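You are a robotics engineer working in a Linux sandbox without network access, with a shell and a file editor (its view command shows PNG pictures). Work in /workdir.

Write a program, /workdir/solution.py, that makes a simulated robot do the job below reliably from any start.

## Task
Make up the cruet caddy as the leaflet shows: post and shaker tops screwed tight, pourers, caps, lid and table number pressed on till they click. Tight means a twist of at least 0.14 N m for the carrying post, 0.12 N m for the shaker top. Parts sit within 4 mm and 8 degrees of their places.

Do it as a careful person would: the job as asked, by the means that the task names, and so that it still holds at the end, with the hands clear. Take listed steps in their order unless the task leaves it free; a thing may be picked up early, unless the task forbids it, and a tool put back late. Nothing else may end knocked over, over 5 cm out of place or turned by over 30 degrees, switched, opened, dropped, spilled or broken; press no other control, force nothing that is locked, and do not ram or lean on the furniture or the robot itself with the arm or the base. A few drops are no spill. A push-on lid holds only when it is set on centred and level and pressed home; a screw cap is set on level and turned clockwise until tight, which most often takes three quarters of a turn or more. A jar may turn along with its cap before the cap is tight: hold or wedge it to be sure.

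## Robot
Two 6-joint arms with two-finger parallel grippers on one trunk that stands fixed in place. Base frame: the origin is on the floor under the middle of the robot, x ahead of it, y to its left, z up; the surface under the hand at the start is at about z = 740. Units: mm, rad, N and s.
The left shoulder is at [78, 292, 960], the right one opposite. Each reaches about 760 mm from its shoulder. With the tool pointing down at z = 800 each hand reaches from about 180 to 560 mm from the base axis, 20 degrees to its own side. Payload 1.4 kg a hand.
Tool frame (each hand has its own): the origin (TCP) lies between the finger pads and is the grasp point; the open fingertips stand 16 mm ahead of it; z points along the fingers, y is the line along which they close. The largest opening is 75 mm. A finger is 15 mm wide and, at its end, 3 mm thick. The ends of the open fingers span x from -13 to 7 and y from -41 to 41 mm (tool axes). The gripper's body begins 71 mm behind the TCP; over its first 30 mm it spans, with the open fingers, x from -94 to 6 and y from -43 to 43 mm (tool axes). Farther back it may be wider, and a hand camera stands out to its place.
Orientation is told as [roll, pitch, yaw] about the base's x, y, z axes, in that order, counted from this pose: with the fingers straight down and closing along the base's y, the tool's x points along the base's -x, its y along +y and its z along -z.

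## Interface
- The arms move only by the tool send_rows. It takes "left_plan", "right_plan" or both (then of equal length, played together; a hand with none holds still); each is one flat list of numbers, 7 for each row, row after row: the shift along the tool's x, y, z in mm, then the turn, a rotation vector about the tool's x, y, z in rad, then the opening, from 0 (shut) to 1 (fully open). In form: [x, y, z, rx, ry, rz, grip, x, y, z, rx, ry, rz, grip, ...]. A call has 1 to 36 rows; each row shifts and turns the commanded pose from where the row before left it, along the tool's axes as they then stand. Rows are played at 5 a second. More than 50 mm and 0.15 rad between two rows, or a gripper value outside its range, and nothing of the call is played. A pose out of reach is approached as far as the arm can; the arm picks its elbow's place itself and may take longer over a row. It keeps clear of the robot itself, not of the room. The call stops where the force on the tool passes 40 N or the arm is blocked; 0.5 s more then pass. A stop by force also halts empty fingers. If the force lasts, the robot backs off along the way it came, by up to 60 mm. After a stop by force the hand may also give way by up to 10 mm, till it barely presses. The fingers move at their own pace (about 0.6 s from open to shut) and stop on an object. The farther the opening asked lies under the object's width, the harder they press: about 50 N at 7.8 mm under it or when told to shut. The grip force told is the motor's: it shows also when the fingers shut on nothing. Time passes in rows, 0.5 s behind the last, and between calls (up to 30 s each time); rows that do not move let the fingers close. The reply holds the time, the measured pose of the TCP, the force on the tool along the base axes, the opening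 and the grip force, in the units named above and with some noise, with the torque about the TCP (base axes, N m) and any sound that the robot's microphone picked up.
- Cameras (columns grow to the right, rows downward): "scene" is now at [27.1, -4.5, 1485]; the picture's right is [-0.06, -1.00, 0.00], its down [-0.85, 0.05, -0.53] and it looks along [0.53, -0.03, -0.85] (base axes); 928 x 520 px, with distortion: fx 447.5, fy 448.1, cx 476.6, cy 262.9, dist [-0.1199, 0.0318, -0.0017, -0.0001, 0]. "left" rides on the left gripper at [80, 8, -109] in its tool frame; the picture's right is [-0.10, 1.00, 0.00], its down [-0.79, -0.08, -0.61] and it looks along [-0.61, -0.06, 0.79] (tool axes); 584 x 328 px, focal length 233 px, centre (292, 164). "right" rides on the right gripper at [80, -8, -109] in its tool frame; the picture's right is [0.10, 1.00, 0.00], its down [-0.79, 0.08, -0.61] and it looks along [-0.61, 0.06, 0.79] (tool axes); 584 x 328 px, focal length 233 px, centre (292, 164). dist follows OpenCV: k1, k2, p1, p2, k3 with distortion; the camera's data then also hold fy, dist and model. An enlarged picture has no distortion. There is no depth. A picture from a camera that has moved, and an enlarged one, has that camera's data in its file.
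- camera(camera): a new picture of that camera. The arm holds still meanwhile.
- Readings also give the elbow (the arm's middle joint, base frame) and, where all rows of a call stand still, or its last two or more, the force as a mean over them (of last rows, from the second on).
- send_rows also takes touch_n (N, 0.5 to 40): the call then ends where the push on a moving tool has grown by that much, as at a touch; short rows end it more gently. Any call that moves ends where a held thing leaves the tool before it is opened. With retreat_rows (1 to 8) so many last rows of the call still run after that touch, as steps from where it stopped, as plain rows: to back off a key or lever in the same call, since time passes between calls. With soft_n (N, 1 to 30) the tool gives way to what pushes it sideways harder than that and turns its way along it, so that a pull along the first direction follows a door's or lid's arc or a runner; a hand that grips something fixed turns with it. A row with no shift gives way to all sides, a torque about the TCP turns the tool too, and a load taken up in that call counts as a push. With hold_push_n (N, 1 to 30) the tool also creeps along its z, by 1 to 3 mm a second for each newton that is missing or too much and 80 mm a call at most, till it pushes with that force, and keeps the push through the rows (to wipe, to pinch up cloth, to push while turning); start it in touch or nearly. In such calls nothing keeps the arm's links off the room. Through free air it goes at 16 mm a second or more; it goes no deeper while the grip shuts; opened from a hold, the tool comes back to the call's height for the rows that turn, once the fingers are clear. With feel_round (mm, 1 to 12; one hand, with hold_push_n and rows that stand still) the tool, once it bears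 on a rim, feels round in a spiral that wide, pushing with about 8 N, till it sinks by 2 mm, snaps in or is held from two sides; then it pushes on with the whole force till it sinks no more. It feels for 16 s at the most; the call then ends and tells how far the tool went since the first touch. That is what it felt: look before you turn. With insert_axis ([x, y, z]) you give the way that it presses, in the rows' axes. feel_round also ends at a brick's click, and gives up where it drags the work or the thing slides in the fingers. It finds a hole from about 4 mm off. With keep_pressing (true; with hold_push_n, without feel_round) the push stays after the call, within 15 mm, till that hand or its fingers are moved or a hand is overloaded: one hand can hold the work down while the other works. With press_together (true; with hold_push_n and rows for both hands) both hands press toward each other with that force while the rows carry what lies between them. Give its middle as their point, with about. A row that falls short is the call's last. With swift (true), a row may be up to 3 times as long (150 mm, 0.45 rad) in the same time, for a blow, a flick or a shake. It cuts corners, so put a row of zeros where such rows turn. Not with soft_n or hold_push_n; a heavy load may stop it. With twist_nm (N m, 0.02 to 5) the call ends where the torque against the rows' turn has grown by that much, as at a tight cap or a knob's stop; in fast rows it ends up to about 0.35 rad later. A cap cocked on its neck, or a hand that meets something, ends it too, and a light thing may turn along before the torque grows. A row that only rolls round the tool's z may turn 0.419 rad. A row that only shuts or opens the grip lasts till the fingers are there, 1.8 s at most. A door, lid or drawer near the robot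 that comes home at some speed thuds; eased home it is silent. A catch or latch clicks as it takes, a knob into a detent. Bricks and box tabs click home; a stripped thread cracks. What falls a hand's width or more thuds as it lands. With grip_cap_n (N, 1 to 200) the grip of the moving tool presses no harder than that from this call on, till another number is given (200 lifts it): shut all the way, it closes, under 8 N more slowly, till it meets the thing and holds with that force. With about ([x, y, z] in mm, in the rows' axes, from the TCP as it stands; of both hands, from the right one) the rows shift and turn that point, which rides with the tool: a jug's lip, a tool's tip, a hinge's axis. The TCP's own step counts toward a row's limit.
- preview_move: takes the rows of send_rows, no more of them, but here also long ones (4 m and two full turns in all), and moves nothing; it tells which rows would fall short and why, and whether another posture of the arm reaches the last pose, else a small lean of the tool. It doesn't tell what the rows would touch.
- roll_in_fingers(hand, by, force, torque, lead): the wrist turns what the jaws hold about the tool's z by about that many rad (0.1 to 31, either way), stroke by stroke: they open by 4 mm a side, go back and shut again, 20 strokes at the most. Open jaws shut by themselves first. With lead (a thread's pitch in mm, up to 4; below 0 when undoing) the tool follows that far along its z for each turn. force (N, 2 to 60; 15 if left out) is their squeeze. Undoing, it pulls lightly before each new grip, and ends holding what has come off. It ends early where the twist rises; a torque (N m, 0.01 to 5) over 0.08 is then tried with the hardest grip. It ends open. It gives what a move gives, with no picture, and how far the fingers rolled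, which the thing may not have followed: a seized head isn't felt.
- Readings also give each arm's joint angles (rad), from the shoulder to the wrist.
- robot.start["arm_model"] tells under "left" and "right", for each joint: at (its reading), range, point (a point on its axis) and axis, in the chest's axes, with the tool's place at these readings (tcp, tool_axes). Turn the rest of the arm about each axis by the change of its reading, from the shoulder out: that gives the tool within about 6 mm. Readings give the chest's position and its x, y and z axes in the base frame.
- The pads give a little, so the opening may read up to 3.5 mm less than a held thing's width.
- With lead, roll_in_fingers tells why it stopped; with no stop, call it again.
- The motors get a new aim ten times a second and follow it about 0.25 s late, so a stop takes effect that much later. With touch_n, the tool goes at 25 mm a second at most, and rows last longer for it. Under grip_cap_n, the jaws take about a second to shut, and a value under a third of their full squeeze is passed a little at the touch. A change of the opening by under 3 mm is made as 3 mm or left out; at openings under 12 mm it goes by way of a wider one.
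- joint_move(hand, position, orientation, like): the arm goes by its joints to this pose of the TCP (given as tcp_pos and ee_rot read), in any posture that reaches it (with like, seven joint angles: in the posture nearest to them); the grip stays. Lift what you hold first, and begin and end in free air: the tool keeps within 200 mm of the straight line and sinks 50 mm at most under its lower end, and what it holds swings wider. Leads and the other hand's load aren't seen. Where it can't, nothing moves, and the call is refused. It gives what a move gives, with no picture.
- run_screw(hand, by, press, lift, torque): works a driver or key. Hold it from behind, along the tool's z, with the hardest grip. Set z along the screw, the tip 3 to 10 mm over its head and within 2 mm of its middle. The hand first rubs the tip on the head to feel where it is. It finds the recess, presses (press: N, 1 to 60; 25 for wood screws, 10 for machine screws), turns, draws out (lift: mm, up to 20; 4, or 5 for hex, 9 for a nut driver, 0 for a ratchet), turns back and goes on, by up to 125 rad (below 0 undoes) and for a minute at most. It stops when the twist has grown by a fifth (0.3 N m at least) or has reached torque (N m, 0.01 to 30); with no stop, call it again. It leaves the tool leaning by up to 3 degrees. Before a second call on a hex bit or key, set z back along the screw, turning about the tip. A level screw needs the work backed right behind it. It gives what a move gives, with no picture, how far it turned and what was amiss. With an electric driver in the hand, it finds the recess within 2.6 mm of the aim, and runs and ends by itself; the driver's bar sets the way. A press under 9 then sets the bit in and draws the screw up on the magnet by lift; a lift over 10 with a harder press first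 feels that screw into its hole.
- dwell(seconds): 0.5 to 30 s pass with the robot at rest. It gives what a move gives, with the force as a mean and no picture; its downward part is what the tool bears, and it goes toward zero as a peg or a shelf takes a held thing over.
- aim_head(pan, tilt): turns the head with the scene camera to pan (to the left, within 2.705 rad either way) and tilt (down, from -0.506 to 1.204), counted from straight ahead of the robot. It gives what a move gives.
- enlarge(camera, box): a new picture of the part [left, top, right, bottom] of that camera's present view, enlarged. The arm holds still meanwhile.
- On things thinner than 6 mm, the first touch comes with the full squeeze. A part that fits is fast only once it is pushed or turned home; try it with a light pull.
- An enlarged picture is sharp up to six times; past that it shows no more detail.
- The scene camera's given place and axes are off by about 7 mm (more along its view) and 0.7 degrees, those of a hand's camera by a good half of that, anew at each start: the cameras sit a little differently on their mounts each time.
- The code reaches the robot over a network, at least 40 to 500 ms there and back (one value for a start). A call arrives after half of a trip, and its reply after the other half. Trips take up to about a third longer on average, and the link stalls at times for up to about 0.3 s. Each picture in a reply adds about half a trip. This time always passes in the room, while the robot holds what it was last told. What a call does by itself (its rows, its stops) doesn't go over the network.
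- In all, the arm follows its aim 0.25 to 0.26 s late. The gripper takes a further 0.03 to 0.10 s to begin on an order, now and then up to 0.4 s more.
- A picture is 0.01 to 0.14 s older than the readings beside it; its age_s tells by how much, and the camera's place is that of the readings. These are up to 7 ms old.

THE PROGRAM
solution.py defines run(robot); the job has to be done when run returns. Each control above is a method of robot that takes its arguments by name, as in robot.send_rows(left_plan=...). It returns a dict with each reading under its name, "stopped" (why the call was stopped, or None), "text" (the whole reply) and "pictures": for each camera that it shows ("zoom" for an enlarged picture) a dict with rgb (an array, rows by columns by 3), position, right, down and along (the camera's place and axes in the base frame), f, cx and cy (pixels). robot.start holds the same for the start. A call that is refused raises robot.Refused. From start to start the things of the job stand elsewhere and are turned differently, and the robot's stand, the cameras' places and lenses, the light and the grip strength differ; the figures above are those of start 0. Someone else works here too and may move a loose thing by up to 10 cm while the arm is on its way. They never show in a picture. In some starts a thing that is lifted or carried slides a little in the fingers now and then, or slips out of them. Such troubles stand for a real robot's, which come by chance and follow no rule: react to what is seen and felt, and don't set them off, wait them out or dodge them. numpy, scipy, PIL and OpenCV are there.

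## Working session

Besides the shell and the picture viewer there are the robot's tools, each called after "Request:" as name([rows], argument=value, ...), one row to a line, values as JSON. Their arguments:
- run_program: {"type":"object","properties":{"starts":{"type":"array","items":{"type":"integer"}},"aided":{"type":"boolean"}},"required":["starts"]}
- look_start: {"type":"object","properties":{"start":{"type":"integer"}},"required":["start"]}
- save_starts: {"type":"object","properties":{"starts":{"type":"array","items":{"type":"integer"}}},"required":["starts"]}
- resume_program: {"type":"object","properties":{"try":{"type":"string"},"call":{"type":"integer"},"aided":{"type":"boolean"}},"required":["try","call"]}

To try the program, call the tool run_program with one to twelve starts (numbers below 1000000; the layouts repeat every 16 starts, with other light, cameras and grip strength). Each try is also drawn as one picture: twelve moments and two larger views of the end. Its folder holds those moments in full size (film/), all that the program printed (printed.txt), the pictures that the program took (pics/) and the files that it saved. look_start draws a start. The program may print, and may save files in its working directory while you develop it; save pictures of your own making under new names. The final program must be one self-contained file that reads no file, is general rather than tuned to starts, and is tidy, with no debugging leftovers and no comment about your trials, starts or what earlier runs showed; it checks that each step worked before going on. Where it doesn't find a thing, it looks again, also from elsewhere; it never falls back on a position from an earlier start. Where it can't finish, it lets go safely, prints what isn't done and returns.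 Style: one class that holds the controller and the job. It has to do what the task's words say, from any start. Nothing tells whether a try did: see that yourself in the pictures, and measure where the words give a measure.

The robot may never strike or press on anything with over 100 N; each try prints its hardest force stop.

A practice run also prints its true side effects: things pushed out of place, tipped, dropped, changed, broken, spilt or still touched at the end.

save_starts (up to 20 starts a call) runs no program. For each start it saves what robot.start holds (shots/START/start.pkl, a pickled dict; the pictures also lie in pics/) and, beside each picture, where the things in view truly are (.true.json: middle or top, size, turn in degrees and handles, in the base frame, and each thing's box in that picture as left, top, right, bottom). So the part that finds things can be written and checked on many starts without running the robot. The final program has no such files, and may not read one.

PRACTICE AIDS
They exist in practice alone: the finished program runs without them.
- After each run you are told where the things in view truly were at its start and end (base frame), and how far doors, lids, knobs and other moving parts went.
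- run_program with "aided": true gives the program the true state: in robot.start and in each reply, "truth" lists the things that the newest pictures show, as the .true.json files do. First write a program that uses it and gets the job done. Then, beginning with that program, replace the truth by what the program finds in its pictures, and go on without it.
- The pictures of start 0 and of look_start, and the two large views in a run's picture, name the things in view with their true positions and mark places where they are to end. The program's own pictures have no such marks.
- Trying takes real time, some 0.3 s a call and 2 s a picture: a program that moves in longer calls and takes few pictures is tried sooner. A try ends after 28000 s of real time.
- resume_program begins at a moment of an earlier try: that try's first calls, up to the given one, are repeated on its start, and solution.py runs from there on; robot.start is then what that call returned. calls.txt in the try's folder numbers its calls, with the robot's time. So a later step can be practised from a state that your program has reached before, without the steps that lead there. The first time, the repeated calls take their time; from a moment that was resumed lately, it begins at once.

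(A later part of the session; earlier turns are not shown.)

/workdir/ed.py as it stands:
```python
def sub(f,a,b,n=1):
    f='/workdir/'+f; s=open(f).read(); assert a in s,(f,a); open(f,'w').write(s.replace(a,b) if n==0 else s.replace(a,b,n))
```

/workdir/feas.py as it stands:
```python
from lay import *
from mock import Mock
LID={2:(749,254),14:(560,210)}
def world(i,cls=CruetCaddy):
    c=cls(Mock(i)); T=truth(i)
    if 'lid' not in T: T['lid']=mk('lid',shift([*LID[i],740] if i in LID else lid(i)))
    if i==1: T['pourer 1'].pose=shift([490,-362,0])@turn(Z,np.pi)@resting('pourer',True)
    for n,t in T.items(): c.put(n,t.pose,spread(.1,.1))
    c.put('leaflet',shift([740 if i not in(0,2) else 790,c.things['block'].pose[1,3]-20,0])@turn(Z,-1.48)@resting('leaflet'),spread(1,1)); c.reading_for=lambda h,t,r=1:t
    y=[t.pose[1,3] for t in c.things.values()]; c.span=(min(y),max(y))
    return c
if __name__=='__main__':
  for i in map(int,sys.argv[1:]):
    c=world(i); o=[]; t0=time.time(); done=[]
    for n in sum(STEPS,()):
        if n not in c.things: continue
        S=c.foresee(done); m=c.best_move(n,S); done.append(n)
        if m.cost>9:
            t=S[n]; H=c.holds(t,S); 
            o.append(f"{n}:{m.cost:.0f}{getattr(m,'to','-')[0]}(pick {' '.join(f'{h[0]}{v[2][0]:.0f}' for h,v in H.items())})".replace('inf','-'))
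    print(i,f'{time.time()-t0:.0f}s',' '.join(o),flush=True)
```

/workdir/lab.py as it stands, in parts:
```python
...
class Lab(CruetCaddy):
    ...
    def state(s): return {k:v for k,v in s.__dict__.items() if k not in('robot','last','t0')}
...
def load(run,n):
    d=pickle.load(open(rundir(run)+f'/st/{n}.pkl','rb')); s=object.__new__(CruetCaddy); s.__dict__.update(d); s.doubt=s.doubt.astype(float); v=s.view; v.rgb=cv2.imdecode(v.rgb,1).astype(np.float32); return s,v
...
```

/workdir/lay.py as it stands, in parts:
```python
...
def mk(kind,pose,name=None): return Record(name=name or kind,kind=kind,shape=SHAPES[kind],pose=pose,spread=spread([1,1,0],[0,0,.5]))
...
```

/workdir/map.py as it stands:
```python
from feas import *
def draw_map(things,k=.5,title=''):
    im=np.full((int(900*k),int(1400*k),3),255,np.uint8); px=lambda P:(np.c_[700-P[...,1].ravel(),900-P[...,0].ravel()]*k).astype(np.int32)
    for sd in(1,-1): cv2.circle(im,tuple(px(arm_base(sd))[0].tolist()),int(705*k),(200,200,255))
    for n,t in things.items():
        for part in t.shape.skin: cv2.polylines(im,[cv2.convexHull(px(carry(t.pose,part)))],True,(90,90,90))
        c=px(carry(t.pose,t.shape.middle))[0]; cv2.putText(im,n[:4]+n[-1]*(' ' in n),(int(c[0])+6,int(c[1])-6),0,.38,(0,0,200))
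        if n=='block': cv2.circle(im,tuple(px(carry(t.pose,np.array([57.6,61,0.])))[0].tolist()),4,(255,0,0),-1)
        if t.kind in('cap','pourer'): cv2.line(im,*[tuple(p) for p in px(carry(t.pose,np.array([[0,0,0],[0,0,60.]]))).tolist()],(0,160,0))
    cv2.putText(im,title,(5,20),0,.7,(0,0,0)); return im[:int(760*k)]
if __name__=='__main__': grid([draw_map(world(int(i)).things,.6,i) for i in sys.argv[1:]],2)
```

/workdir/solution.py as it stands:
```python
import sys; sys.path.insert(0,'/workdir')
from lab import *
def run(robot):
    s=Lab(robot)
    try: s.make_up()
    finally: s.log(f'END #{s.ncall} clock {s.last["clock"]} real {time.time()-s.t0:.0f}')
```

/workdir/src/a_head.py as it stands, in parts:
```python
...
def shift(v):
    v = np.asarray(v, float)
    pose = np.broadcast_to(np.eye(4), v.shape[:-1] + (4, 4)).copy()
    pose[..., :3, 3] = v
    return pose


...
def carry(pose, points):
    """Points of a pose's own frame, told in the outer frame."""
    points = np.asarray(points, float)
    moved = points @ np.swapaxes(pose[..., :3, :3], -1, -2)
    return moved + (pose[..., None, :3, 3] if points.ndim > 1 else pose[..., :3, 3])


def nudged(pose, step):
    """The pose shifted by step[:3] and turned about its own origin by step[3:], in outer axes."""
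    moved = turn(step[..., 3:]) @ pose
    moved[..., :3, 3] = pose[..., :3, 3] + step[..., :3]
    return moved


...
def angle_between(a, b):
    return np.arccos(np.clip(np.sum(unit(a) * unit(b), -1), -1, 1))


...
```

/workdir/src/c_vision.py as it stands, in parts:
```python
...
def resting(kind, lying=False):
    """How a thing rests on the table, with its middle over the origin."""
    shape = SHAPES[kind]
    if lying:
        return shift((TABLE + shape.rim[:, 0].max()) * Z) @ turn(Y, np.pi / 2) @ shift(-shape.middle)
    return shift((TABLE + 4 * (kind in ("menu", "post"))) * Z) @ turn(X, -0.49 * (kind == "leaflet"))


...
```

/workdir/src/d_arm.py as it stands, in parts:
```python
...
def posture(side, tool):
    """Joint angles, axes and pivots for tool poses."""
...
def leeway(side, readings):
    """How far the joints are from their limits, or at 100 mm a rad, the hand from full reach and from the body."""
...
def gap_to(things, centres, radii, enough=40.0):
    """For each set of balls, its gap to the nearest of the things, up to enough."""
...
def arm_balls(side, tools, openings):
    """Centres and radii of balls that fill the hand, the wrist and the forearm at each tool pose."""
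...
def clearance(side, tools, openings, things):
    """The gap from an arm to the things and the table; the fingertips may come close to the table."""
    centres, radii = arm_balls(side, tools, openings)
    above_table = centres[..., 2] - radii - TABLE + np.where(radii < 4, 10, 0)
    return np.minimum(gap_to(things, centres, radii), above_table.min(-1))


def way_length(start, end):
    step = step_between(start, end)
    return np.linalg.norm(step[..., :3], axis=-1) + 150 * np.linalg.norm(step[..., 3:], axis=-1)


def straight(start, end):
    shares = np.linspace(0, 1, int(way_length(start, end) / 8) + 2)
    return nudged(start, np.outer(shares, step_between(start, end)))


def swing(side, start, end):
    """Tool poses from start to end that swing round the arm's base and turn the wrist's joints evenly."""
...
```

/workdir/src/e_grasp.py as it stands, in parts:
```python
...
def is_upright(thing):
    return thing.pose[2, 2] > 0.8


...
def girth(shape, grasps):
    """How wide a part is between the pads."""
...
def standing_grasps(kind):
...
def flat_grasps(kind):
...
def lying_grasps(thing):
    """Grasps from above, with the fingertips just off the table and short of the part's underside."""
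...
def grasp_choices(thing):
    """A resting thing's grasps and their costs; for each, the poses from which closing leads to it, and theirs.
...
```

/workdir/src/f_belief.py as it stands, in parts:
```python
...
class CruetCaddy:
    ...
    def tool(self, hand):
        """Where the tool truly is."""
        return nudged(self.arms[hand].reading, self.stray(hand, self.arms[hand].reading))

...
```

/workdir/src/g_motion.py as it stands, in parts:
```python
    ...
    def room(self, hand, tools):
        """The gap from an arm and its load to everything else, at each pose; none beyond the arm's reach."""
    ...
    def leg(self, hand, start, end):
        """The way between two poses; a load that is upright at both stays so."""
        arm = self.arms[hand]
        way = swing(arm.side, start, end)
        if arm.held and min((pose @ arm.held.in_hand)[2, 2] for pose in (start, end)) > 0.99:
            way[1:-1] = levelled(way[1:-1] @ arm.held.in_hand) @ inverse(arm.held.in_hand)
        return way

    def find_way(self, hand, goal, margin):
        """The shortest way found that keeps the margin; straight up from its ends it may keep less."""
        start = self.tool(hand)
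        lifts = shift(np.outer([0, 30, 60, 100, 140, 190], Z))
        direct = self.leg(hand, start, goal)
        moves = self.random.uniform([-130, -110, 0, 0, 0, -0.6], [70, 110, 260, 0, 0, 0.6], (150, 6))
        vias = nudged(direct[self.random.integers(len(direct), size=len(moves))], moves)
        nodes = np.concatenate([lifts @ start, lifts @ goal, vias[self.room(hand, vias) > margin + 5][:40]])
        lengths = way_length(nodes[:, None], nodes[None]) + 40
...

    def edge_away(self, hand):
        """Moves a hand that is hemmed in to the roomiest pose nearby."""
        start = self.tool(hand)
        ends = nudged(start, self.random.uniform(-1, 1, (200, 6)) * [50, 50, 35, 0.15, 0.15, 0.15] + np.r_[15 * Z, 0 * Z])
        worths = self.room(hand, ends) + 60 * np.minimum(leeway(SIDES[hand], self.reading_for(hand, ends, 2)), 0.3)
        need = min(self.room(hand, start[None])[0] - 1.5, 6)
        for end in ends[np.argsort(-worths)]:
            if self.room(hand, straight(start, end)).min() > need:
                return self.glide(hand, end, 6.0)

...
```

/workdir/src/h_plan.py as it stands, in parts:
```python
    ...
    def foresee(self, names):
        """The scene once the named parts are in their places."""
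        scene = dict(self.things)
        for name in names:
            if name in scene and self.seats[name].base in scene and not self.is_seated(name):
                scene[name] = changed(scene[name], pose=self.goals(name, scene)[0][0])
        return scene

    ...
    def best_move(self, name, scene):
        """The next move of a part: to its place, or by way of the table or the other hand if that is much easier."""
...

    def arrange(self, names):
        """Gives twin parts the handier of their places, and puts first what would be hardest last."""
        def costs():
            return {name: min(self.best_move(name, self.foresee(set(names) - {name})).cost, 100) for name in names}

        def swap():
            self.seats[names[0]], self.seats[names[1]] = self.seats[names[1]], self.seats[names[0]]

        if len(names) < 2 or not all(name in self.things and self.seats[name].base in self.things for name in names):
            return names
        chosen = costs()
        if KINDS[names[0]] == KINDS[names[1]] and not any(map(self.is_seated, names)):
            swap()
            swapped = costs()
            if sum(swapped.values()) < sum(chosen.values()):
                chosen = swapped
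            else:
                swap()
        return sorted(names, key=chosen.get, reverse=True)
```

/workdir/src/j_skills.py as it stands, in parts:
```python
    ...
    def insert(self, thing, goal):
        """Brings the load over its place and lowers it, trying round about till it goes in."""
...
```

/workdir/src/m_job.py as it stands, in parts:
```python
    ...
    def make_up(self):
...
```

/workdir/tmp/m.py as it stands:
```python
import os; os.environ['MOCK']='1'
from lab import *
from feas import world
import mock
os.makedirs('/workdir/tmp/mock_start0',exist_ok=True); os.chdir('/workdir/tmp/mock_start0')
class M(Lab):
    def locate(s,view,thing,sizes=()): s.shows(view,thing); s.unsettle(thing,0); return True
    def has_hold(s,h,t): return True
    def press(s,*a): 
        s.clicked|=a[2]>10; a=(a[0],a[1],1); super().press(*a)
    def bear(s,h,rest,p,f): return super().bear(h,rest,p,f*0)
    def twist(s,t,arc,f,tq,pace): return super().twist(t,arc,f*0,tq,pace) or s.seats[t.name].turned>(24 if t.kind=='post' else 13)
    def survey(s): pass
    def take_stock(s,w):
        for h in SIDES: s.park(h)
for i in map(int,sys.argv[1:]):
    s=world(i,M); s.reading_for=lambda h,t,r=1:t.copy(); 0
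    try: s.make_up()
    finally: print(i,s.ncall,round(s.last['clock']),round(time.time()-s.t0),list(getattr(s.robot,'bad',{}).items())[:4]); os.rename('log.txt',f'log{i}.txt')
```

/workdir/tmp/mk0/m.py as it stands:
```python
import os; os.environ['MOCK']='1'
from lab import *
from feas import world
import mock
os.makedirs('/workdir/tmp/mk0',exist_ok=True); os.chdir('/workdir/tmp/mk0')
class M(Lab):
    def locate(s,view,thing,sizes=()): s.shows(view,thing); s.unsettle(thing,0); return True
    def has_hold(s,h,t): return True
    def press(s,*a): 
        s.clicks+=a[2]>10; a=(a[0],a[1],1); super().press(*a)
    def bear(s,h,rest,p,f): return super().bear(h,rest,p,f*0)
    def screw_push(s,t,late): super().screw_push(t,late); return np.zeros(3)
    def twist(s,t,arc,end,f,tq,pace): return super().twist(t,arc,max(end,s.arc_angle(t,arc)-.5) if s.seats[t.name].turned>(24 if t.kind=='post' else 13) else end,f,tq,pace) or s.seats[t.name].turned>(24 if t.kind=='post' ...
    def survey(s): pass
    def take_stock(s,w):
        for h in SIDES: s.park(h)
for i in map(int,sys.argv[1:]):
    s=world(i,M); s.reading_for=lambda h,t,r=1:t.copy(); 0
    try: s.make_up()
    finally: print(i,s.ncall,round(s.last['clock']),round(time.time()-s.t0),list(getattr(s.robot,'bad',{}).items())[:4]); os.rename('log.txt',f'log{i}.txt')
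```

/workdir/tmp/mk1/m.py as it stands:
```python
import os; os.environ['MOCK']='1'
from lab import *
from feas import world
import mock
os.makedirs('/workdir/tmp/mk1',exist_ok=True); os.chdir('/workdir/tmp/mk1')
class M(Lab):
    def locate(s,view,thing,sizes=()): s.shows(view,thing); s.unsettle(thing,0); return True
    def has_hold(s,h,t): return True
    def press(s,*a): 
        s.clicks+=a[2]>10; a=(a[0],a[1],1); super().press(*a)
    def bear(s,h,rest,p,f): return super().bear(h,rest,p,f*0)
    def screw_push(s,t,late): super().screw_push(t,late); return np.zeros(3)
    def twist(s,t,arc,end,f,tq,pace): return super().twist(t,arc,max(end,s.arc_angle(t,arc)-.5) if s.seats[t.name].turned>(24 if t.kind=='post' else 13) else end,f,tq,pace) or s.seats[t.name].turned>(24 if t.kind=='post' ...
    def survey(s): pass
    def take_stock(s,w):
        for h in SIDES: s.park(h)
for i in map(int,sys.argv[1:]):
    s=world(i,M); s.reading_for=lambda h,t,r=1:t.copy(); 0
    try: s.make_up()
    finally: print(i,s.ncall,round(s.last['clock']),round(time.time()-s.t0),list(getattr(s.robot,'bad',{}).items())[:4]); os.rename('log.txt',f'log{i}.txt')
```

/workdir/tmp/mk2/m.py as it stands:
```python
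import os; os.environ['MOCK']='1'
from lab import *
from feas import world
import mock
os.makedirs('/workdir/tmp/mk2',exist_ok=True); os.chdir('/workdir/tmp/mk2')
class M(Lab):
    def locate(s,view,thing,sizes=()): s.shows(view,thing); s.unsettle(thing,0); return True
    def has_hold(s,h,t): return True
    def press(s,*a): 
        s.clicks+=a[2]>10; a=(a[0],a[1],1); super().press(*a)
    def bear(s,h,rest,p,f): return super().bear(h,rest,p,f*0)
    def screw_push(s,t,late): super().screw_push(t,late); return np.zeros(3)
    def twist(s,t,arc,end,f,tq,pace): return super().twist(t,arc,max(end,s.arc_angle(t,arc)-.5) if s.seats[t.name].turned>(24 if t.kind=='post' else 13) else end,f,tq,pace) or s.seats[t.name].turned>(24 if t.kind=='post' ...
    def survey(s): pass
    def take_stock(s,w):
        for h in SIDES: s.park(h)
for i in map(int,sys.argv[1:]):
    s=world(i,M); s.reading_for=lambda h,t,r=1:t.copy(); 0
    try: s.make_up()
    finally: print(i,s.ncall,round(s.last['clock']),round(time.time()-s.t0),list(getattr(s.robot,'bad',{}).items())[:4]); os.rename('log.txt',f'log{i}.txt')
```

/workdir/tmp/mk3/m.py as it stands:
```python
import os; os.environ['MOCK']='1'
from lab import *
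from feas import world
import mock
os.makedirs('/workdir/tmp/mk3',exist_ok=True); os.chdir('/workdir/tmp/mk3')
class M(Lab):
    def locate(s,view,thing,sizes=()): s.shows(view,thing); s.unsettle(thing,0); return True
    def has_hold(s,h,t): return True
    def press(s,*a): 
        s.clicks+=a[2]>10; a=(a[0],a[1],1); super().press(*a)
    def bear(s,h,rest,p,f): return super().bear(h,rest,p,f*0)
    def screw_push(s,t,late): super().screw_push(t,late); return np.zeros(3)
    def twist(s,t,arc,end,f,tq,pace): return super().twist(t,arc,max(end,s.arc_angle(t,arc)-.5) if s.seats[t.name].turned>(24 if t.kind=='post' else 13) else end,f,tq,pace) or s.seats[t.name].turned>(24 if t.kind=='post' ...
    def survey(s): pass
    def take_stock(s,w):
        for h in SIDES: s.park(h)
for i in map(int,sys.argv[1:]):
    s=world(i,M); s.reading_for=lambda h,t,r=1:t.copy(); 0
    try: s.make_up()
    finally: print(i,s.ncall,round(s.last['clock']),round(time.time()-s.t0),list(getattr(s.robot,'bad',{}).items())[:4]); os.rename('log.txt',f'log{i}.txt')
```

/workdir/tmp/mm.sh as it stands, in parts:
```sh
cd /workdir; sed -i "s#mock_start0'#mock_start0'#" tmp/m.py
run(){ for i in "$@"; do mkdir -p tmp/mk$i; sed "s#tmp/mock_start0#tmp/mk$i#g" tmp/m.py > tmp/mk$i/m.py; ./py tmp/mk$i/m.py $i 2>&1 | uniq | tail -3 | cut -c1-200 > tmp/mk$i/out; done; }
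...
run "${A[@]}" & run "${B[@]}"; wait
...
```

```bash
cd /workdir; cat > why.py <<'E'
from feas import *
def why(c,hand,t,poses,G,play,scene,top=4):
    tools=poses@G; op=np.broadcast_to(girth(t.shape,G)+play,tools.shape[:-2]).ravel(); zs=np.broadcast_to(carry(G,PINCH)[...,2],tools.shape[:-2]).ravel()
    T=tools.reshape(-1,4,4); lw=np.minimum(leeway(SIDES[hand],T),leeway(SIDES[hand],shift(25*Z)@T))
    obs=[o for o in scene.values() if o.name!=t.name]
    g=np.min([clearance(SIDES[hand],shift(u*Z)@T@shift(-b*Z),op,obs) for u,b in((0,0),(25,0),(25,40))],0)
    sc=np.minimum(lw*100-1,g-1.5)
    for i in np.argsort(-sc)[:top]:
        who=min(obs,key=lambda o:min(gap_to([o],*arm_balls(SIDES[hand],(shift(u*Z)@T[i]@shift(-b*Z))[None],op[i]))[0] for u,b in((0,0),(25,0),(25,40)))).name
        P=posture(SIDES[hand],T[i]); print(' ',hand,np.unravel_index(i,tools.shape[:-2]),f'z{zs[i]:.0f} lw {lw[i]*100:.1f} gap {g[i]:.1f} {who} tilt {np.degrees(np.arccos(-T[i,2,2])):.0f} st {P.stretch:.0f}',P.angles)
if __name__=='__main__':
  for i,n,early in((8,'cap 1',1),(6,'pourer 1',0)):
    c=world(i); A=list(sum(STEPS,())); S=c.things if early else c.foresee(A[:A.index(n)]); t=S[n]; print(i,n,early)
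    for h in SIDES: why(c,h,t,t.pose,grasp_choices(t)[2],18,S,3)
  for k in GRIPS:
    if k not in('menu','napkins'):
      G=standing_grasps(k)[0]; L=lying_grasps(mk(k,resting(k,True)))[0]; print(k,len(G),'/',12*len(GRIPS[k]),np.unique(girth(SHAPES[k],G)),len(L),'/',24*len(GRIPS[k]),np.unique(girth(SHAPES[k],L)))
  print(len(flat_grasps('menu')[0]),len(flat_grasps('napkins')[0]))
E
./py why.py
```

```text
8 cap 1 1
  left (59, 4) z15 lw -13.9 gap -3.4 block tilt 46 st 527 [0.44 1.58 0.24 0.52 1.61 0.04]
  left (61, 0) z16 lw -13.7 gap -14.3 block tilt 50 st 528 [0.51 1.59 0.24 0.5  1.95 0.34]
  left (61, 8) z16 lw -5.9 gap -14.3 block tilt 50 st 520 [ 0.38  1.6   0.24  0.46  1.31 -0.23]
  right (39, 5) z8 lw -4.1 gap -4.6 block tilt 53 st 518 [-0.43  1.62  0.24  0.36  1.68  0.08]
  right (15, 5) z13 lw 0.5 gap -5.4 block tilt 53 st 514 [-0.43  1.52  0.44  0.26  1.67  0.08]
  right (63, 5) z17 lw 4.1 gap -6.0 block tilt 53 st 510 [-0.43  1.46  0.55  0.2   1.67  0.08]
6 pourer 1 0
  left (39, 0) z44 lw -152.2 gap -14.1 number tilt 53 st 666 [0.66 1.6  0.24 0.37 1.64 0.05]
  left (43, 0) z40 lw -152.2 gap -13.5 number tilt 34 st 666 [ 0.66  1.61  0.24  0.7   1.62 -3.07]
  left (39, 2) z44 lw -153.4 gap -28.8 number tilt 53 st 667 [ 0.62  1.6   0.24  0.38  1.44 -0.1 ]
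  right (39, 3) z44 lw 7.5 gap 0.9 pourer 2 tilt 53 st 506 [-0.18  1.42  0.63  0.2   1.27 -0.23]
  right (37, 3) z43 lw -2.1 gap 5.3 pourer 2 tilt 50 st 516 [-0.18  1.57  0.3   0.44  1.29 -0.24]
  right (37, 5) z43 lw 4.1 gap -2.6 stand tilt 50 st 510 [-0.15  1.44  0.55  0.28  1.45 -0.11]
oil 36 / 36 [23.6 48.4] 63 / 72 [23.6 24.6 48.4]
vinegar 36 / 36 [23.6 48.4] 63 / 72 [23.6 24.6 48.4]
salt 24 / 24 [36.1] 48 / 48 [36.1]
pepper 24 / 24 [36.1] 48 / 48 [36.1]
pot 24 / 24 [32.] 48 / 48 [32.]
lid 24 / 24 [32.] 48 / 48 [32.]
top 12 / 12 [34.9] 24 / 24 [34.9]
number 24 / 24 [32.2] 48 / 48 [32.2]
post 12 / 12 [27.9] 24 / 24 [27.9]
pourer 24 / 24 [ 6.1 23. ] 44 / 48 [ 6.1 23. ]
cap 24 / 36 [14.3] 72 / 72 [14.3]
100 100
```

```bash
cd /workdir; cat >> ed.py <<'E'
def cut(f,a,b,new):
    p='/workdir/'+f; s=open(p).read(); i=s.index(a); j=s.index(b,i) if b else len(s); open(p,'w').write(s[:i]+new+s[j:])
E
cat > tmp/e.py <<'E'
from ed import *
cut('src/h_plan.py','    def arrange',None,'''    def arrange(self, names):
        """Gives twin parts the handier of their places, and puts first what gains most by coming first."""
        def costs(before):
            return {name: min(self.best_move(name, self.foresee(set(before) - {name})).cost, 100) for name in names}

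        def swap():
            self.seats[names[0]], self.seats[names[1]] = self.seats[names[1]], self.seats[names[0]]

        if len(names) < 2 or not all(name in self.things and self.seats[name].base in self.things for name in names):
            return names
        last = costs(names)
        if KINDS[names[0]] == KINDS[names[1]] and not any(map(self.is_seated, names)):
            swap()
            swapped = costs(names)
            if sum(swapped.values()) < sum(last.values()):
                last = swapped
            else:
                swap()
        first = costs(())
        return sorted(names, key=lambda name: first[name] - last[name])

''')
E
./py tmp/e.py; time bash tmp/mm.sh 0 1 2 3 4 5 6 7 8 9 10 11 12 13 14 15
```

```text
Still running in the background as job /tmp/bash_jobs.1000/bf2a56db8e35 (pid 6182).
```

```bash
cd /workdir; cp solution.py dev_solution.py; cat > mode.sh <<'E'
# mode.sh dev|final : what solution.py is
cd /workdir
if [ "$1" = dev ]; then cp dev_solution.py solution.py; else cat src/[a-z]_*.py > solution.py; python3 -m py_compile solution.py; wc -l solution.py; fi
E
sleep 120; cat tmp/mk*/out | head -40
```

```text
The caddy is made up.
0 961 1084 50 []
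napkins: no free way for the right arm
The caddy is made up.
1 947 1064 36 []
napkins: no free way for the left arm
Not done: napkins
10 1157 1341 102 []
pepper: no free way for the left arm
The caddy is made up.
11 982 1149 86 []
The caddy is made up.
12 961 1087 32 []
The caddy is made up.
14 1017 1108 44 []
vinegar: no free way for the left arm
The caddy is made up.
15 909 1026 45 []
The caddy is made up.
2 940 1069 35 []
top 2: the top 2 is not to be found
Not done: top 2
3 893 955 205 []
The caddy is made up.
4 964 1075 36 []
The caddy is made up.
5 980 1109 44 []
The caddy is made up.
6 979 1085 38 []
no free way for the right arm
The caddy is made up.
7 995 1118 281 []
cap 1: no hand can bring the cap 1 to its place
Not done: cap 1
8 966 1090 38 []
napkins: no free way for the left arm
The caddy is made up.
9 993 1053 53 []
```

```bash
cd /workdir; grep -A14 '== menu' tmp/mk7/log7.txt | cut -c1-120 | head -30; grep -A8 '== napkins' tmp/mk10/log10.txt | cut -c1-120 | head -12;  grep -B3 RECOVER tmp/mk1/log1.txt tmp/mk9/log9.txt tmp/mk11/log11.txt tmp/mk15/log15.txt -h | cut -c1-120 | head -30
```

```text
== menu #149 clock 206 real 2
  #150 move menu cost 1.3 right place  from[583. -395.] tilt 30 z103
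  #158 grip w0.0
  #160 move menu cost 0.5 right place  
  #161 RECOVER no free way for the right arm
  #164 RECOVER no free way for the right arm
  #167 RECOVER no free way for the right arm
  #170 RECOVER no free way for the right arm
  #173 RECOVER no free way for the right arm
  #176 RECOVER no free way for the right arm
  #179 RECOVER no free way for the right arm
  #182 RECOVER no free way for the right arm
  #188 move menu cost 4.5 right place  
  #210 lowered left -0.5 F[0, 0, 0] off[-0.1 -0. -2.5] 0deg tilt 30
  #216 inspected menu off[-0. 0. 0.] 0deg 
== napkins #225 clock 286 real 6
  #226 move napkins cost 12.5 right table [340. -184.7] from[431. -140.] tilt 0 z64
  #233 grip w0.0
  #235 move napkins cost 12.5 right table [340. -184.7] 
  #247 lowered left -1.7 F[0, 0, 0]  tilt 0
  #251 move napkins cost 8.5 left place  from[339.2 -185.2] tilt 45 z66
  #259 grip w0.0
  #261 move napkins cost 7.5 left place  
  #261 RECOVER no free way for the left arm
  #190 move napkins cost 4.9 right place  from[402. -445.] tilt 15 z64
  #197 grip w0.0
  #199 move napkins cost 4.8 right place  
  #199 RECOVER no free way for the right arm
--
  #190 move napkins cost 5.9 left place  from[327. 218.] tilt 15 z64
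  #197 grip w0.0
  #199 move napkins cost 5.6 left place  
  #199 RECOVER no free way for the left arm
  #203 move napkins cost 9.7 left place  
  #203 RECOVER no free way for the left arm
--
  #600 move pepper cost 2.6 left place  from[553. 493.] tilt 30 z37
  #607 grip w0.0
  #609 move pepper cost 1.4 left place  
  #609 RECOVER no free way for the left arm
--
  #245 move vinegar cost 2.5 left final from[607. 333.] tilt 30
  #253 grip w0.0
  #255 move vinegar cost 0.5 left final 
  #255 RECOVER no free way for the left arm
--
  #895 lowered left -0.5 F[0, 0, 0] off[0.  0. -2.5] 0deg tilt 0
  #898 pressed 1: peak 0 went[-0.1 -0.  1.8]
  #904 inspected off[0. 0. 0.] 0deg 
  #904 RECOVER None
```

```bash
cd /workdir; sleep 45; cat > tmp/nf.py <<'E'
src=open('/workdir/tmp/m.py').read().split('for i in map')[0]; exec(src)
class N(M):
    def travel(s,h,goal):
        st=pickle.dumps({k:v for k,v in s.state().items() if k!='reading_for'})
        try: super().travel(h,goal)
        except Setback: pickle.dump((st,h,goal),open(f'/workdir/tmp/nf{s.i}.pkl','wb')); raise SystemExit
for i in map(int,sys.argv[1:]):
    s=world(i,N); s.i=i; s.reading_for=lambda h,t,r=1:t.copy()
    try: s.make_up()
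    except SystemExit: pass
E
(./py tmp/nf.py 1 7 9 >/dev/null & ./py tmp/nf.py 10 11 15 >/dev/null; wait); cat > tmp/t.py <<'E'
from lab import *
for i in (1,7,9,10,11,15):
    st,h,goal=pickle.load(open(f'/workdir/tmp/nf{i}.pkl','rb')); s=object.__new__(CruetCaddy); s.__dict__.update(pickle.loads(st)); s.reading_for=lambda h,t,r=1:t.copy()
    a=s.tool(h); L=shift(np.outer([0,30,60,100,140,190],Z)); print(i,h,a[:3,3],goal[:3,3],'\n q',posture(SIDES[h],a).angles,posture(SIDES[h],goal).angles,'\n room',s.room(h,L@a),s.room(h,L@goal))
    w=s.leg(h,L[2]@a,L[2]@goal); print(' lw',leeway(SIDES[h],w)[::max(len(w)//10,1)]); print(' rm',s.room(h,w)[::max(len(w)//10,1)])
E
./py tmp/t.py
```

```text
1 right [ 402.3  -444.76  841.59] [520.61 -33.32 885.6 ] 
 q [0.4  0.42 1.87 0.6  1.64 0.26] [-0.54  1.11  0.49  1.33  1.75  1.03] 
 room [23.34 46.7  50.   50.   50.   50.  ] [24.72  -inf  -inf  -inf  -inf  -inf]
 lw [ 0.71  0.67  0.62  0.57  0.51  0.44  0.37  0.25  0.08 -0.09 -0.26 -0.21]
 rm [ 50.    50.    50.    50.    50.    50.    32.8    2.71 -12.62   -inf   -inf   -inf]
7 right [ 582.61 -394.04  884.51] [ 526.   -248.64  908.71] 
 q [-0.05  0.98  0.93  1.13  1.05  1.75] [ 0.15  0.9   1.    1.34  2.09 -1.4 ] 
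 room [12.78 42.78 50.    -inf  -inf  -inf] [29.   36.23  -inf  -inf  -inf  -inf]
 lw [ 0.1  -0.29 -0.68 -1.03 -1.27 -1.38 -1.33 -1.13 -0.81 -0.42 -0.17]
 rm [ 50. -inf -inf -inf -inf -inf -inf -inf -inf -inf -inf]
9 left [326.85 218.   841.04] [575.09 193.   894.76] 
 q [0.3  0.11 2.28 0.49 1.62 0.18] [0.18 1.1  0.48 1.29 1.56 0.3 ] 
 room [29.05 47.98 50.   50.   50.   50.  ] [21.22  -inf  -inf  -inf  -inf  -inf]
 lw [ 0.67  0.76  0.74  0.71  0.68  0.64  0.6   0.56  0.51  0.45  0.38  0.23  0.05 -0.13 -0.22]
 rm [50.   50.   36.44 24.48 18.41 14.08 10.04  6.3   2.85  0.84 -1.04 -1.66 -0.3   -inf  -inf]
10 left [ 338.88 -184.63  841.91] [607.44 218.16 855.18] 
 q [1.05 0.73 1.56 0.07 1.57 0.  ] [-0.01  1.2   0.53  1.26  0.79 -1.48] 
 room [30.44 50.   50.   50.   50.   50.  ] [ 14. -inf -inf -inf -inf -inf]
 lw [ 0.88  0.95  0.96  0.92  0.84  0.71  0.55  0.36  0.15 -0.06 -0.27]
 rm [ 50.    50.    50.    50.    50.    50.    27.19  14.5  -12.97   -inf   -inf]
11 left [552.01 495.25 815.42] [490.44 -27.22 850.22] 
 q [-0.61  1.07  1.05  0.94  1.05  1.74] [ 0.87  1.08  0.89  1.08  2.09 -1.75] 
 room [32.88 50.   50.   50.   50.    -inf] [29.87 36.21 43.71  -inf  -inf  -inf]
 lw [ 0.29 -0.11 -0.51 -0.87 -1.14 -1.28 -1.28 -1.13 -0.86 -0.53 -0.16]
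 rm [ 50. -inf -inf -inf -inf -inf -inf -inf -inf -inf -inf]
15 left [605.58 333.49 831.1 ] [506.67  30.4  860.74] 
 q [-0.28  1.03  1.06  0.9   1.07  1.89] [ 0.77  0.94  1.12  0.98  2.08 -1.79] 
 room [31.66 50.   50.   50.   50.    -inf] [27.   27.   27.73 34.7   -inf  -inf]
 lw [ 0.16 -0.14 -0.58 -0.98 -1.27 -1.4  -1.34 -1.11 -0.75 -0.31  0.14]
 rm [50.    -inf  -inf  -inf  -inf  -inf  -inf  -inf  -inf  -inf 20.98]
```

```bash
cd /workdir; cat > tmp/e.py <<'E'
from ed import *
cut('src/g_motion.py','    def find_way','    def edge_away','''    def vias(self, hand, start, goal, margin):
        """Random free poses to go by: off the direct way, then off it with any load aslant, then near its ends."""
        chosen = []
        for way, up, lean in ((self.leg(hand, start, goal), 260, 0.0), (swing(SIDES[hand], start, goal), 200, 0.3),
                              (np.array([start, goal]), 110, 0.5)):
            moves = self.random.uniform([-170, -110, 0, -lean, -lean, -0.6], [70, 110, up, lean, lean, 0.6], (150, 6))
            poses = nudged(way[self.random.integers(len(way), size=len(moves))], moves)
            chosen.append(poses[self.room(hand, poses) > margin + 4][:20])
        return np.concatenate(chosen)

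    def find_way(self, hand, goal, margin):
        """The shortest way found that keeps the margin; near its ends and straight up from them it may keep less."""
        ends, load = np.array([self.tool(hand), goal]), self.arms[hand].held
        lifts, gaps = shift(np.outer([0, 30, 60, 100, 140, 190], Z)), self.room(hand, ends) - 1
        nodes = np.concatenate([lifts @ ends[0], lifts @ goal, self.vias(hand, *ends, margin)])
        lengths = way_length(nodes[:, None], nodes[None]) + 40
        if load and is_upright(load):
            lengths += 1000 * angle_between((nodes @ load.in_hand)[:, :3, 2], Z)
        lengths[:, self.room(hand, nodes) < min(margin, *gaps)] = 0
        ways, last = {}, len(lifts)
        for _ in range(300):
            before = dijkstra(lengths, indices=0, return_predecessors=True)[1]
            if before[last] < 0:
                return None
            chain = [last]
            while chain[0] != 0:
                chain.insert(0, before[chain[0]])
            for i, j in zip(chain, chain[1:]):
                if (i, j) not in ways:
                    upward = i // last == j // last < 2
                    way = ways[i, j] = (straight(nodes[i], nodes[j]) if upward else self.leg(hand, nodes[i], nodes[j]))[1:]
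                    needs = gaps[i // last] if upward else (gaps + 0.25 * way_length(way[:, None], ends)).min(1)
                    if not np.all(self.room(hand, way) > np.minimum(needs, margin)):
                        lengths[i, j] = lengths[j, i] = 0
                        break
            else:
                return np.concatenate([ends[:1]] + [ways[pair] for pair in zip(chain, chain[1:])])
        return None

''')
E
./py tmp/e.py; cat > tmp/t.py <<'E'
from lab import *
for i in (1,7,9,10,11,15):
    st,h,goal=pickle.load(open(f'/workdir/tmp/nf{i}.pkl','rb')); s=object.__new__(CruetCaddy); s.__dict__.update(pickle.loads(st)); s.reading_for=lambda h,t,r=1:t.copy(); o=[]
    for k in range(3):
      t=time.time()
      for m in (30,20,13,8,5):
        w=s.find_way(h,goal,m)
        if w is not None: break
      o.append((m,round(time.time()-t,1))+((round(way_length(w[1:],w[:-1]).sum()),round(np.degrees(angle_between((w@s.arms[h].held.in_hand)[:,:3,2],Z)).max()),round(s.room(h,w).min())) if w is not None else ('none',)))
    print(i,o)
E
./py tmp/t.py
```

```text
1 [(20, 9.6, 1261, 33, 23), (20, 5.5, 849, 26, 20), (20, 5.3, 984, 30, 21)]
7 [(30, 0.7, 888, 35, 13), (30, 0.4, 1073, 33, 13), (30, 1.0, 959, 36, 13)]
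9 [(20, 5.1, 796, 37, 21), (20, 4.7, 595, 25, 21), (20, 4.2, 569, 15, 21)]
10 [(20, 5.5, 822, 19, 14), (30, 3.7, 958, 21, 14), (20, 8.7, 1005, 20, 14)]
11 [(30, 5.5, 1686, 35, 30), (8, 33.6, 1583, 42, 9), (30, 5.4, 1602, 46, 30)]
15 [(30, 3.4, 1426, 35, 27), (30, 4.5, 1533, 34, 27), (20, 13.3, 1354, 33, 21)]
```

```bash
cd /workdir && ls && wc -l src/*.py && cat tmp/mm.sh && cat mode.sh && df -h . | tail -1
```

```text
__pycache__
bak
cal1.py
cal2.py
dev.py
dev_solution.py
ed.py
feas.py
kin0.py
lab.py
lay.py
lg.sh
lib.py
map.py
mock.py
mode.sh
mont.py
pics
py
rect.py
rect2.py
rect3.py
refine.py
runs
shots
show.py
side.py
solution.py
src
start0
tmp
why.py
   100 src/a_head.py
    56 src/b_shapes.py
    82 src/b_table.py
   410 src/c_vision.py
   258 src/d_arm.py
   100 src/e_grasp.py
   220 src/f_belief.py
   200 src/g_motion.py
   196 src/h_plan.py
   108 src/i_look.py
   220 src/j_skills.py
    67 src/k_screw.py
   115 src/l_survey.py
   104 src/m_job.py
     2 src/z_run.py
  2238 total
cd /workdir; sed -i "s#mock_start0'#mock_start0'#" tmp/m.py
run(){ for i in "$@"; do mkdir -p tmp/mk$i; sed "s#tmp/mock_start0#tmp/mk$i#g" tmp/m.py > tmp/mk$i/m.py; ./py tmp/mk$i/m.py $i 2>&1 | uniq | tail -3 | cut -c1-200 > tmp/mk$i/out; done; }
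A=(); B=(); k=0; for i in "$@"; do if ((k%2)); then B+=($i); else A+=($i); fi; k=$((k+1)); done
run "${A[@]}" & run "${B[@]}"; wait
for i in "$@"; do cat tmp/mk$i/out | grep -v 'made up'; grep -h 'arc ' tmp/mk$i/log$i.txt | awk '{printf "%s %s/%s; ", $3,$4,$6}'; grep -c 'stop \[.*from' tmp/mk$i/log$i.txt; grep -h RECOVER tmp/mk$i/log$i.txt | grep -v None | cut -d' ' -f5- | uniq | head -3; done
# mode.sh dev|final : what solution.py is
cd /workdir
if [ "$1" = dev ]; then cp dev_solution.py solution.py; else cat src/[a-z]_*.py > solution.py; python3 -m py_compile solution.py; wc -l solution.py; fi
/dev/vda        252G  4.2G   77G   6% /
```

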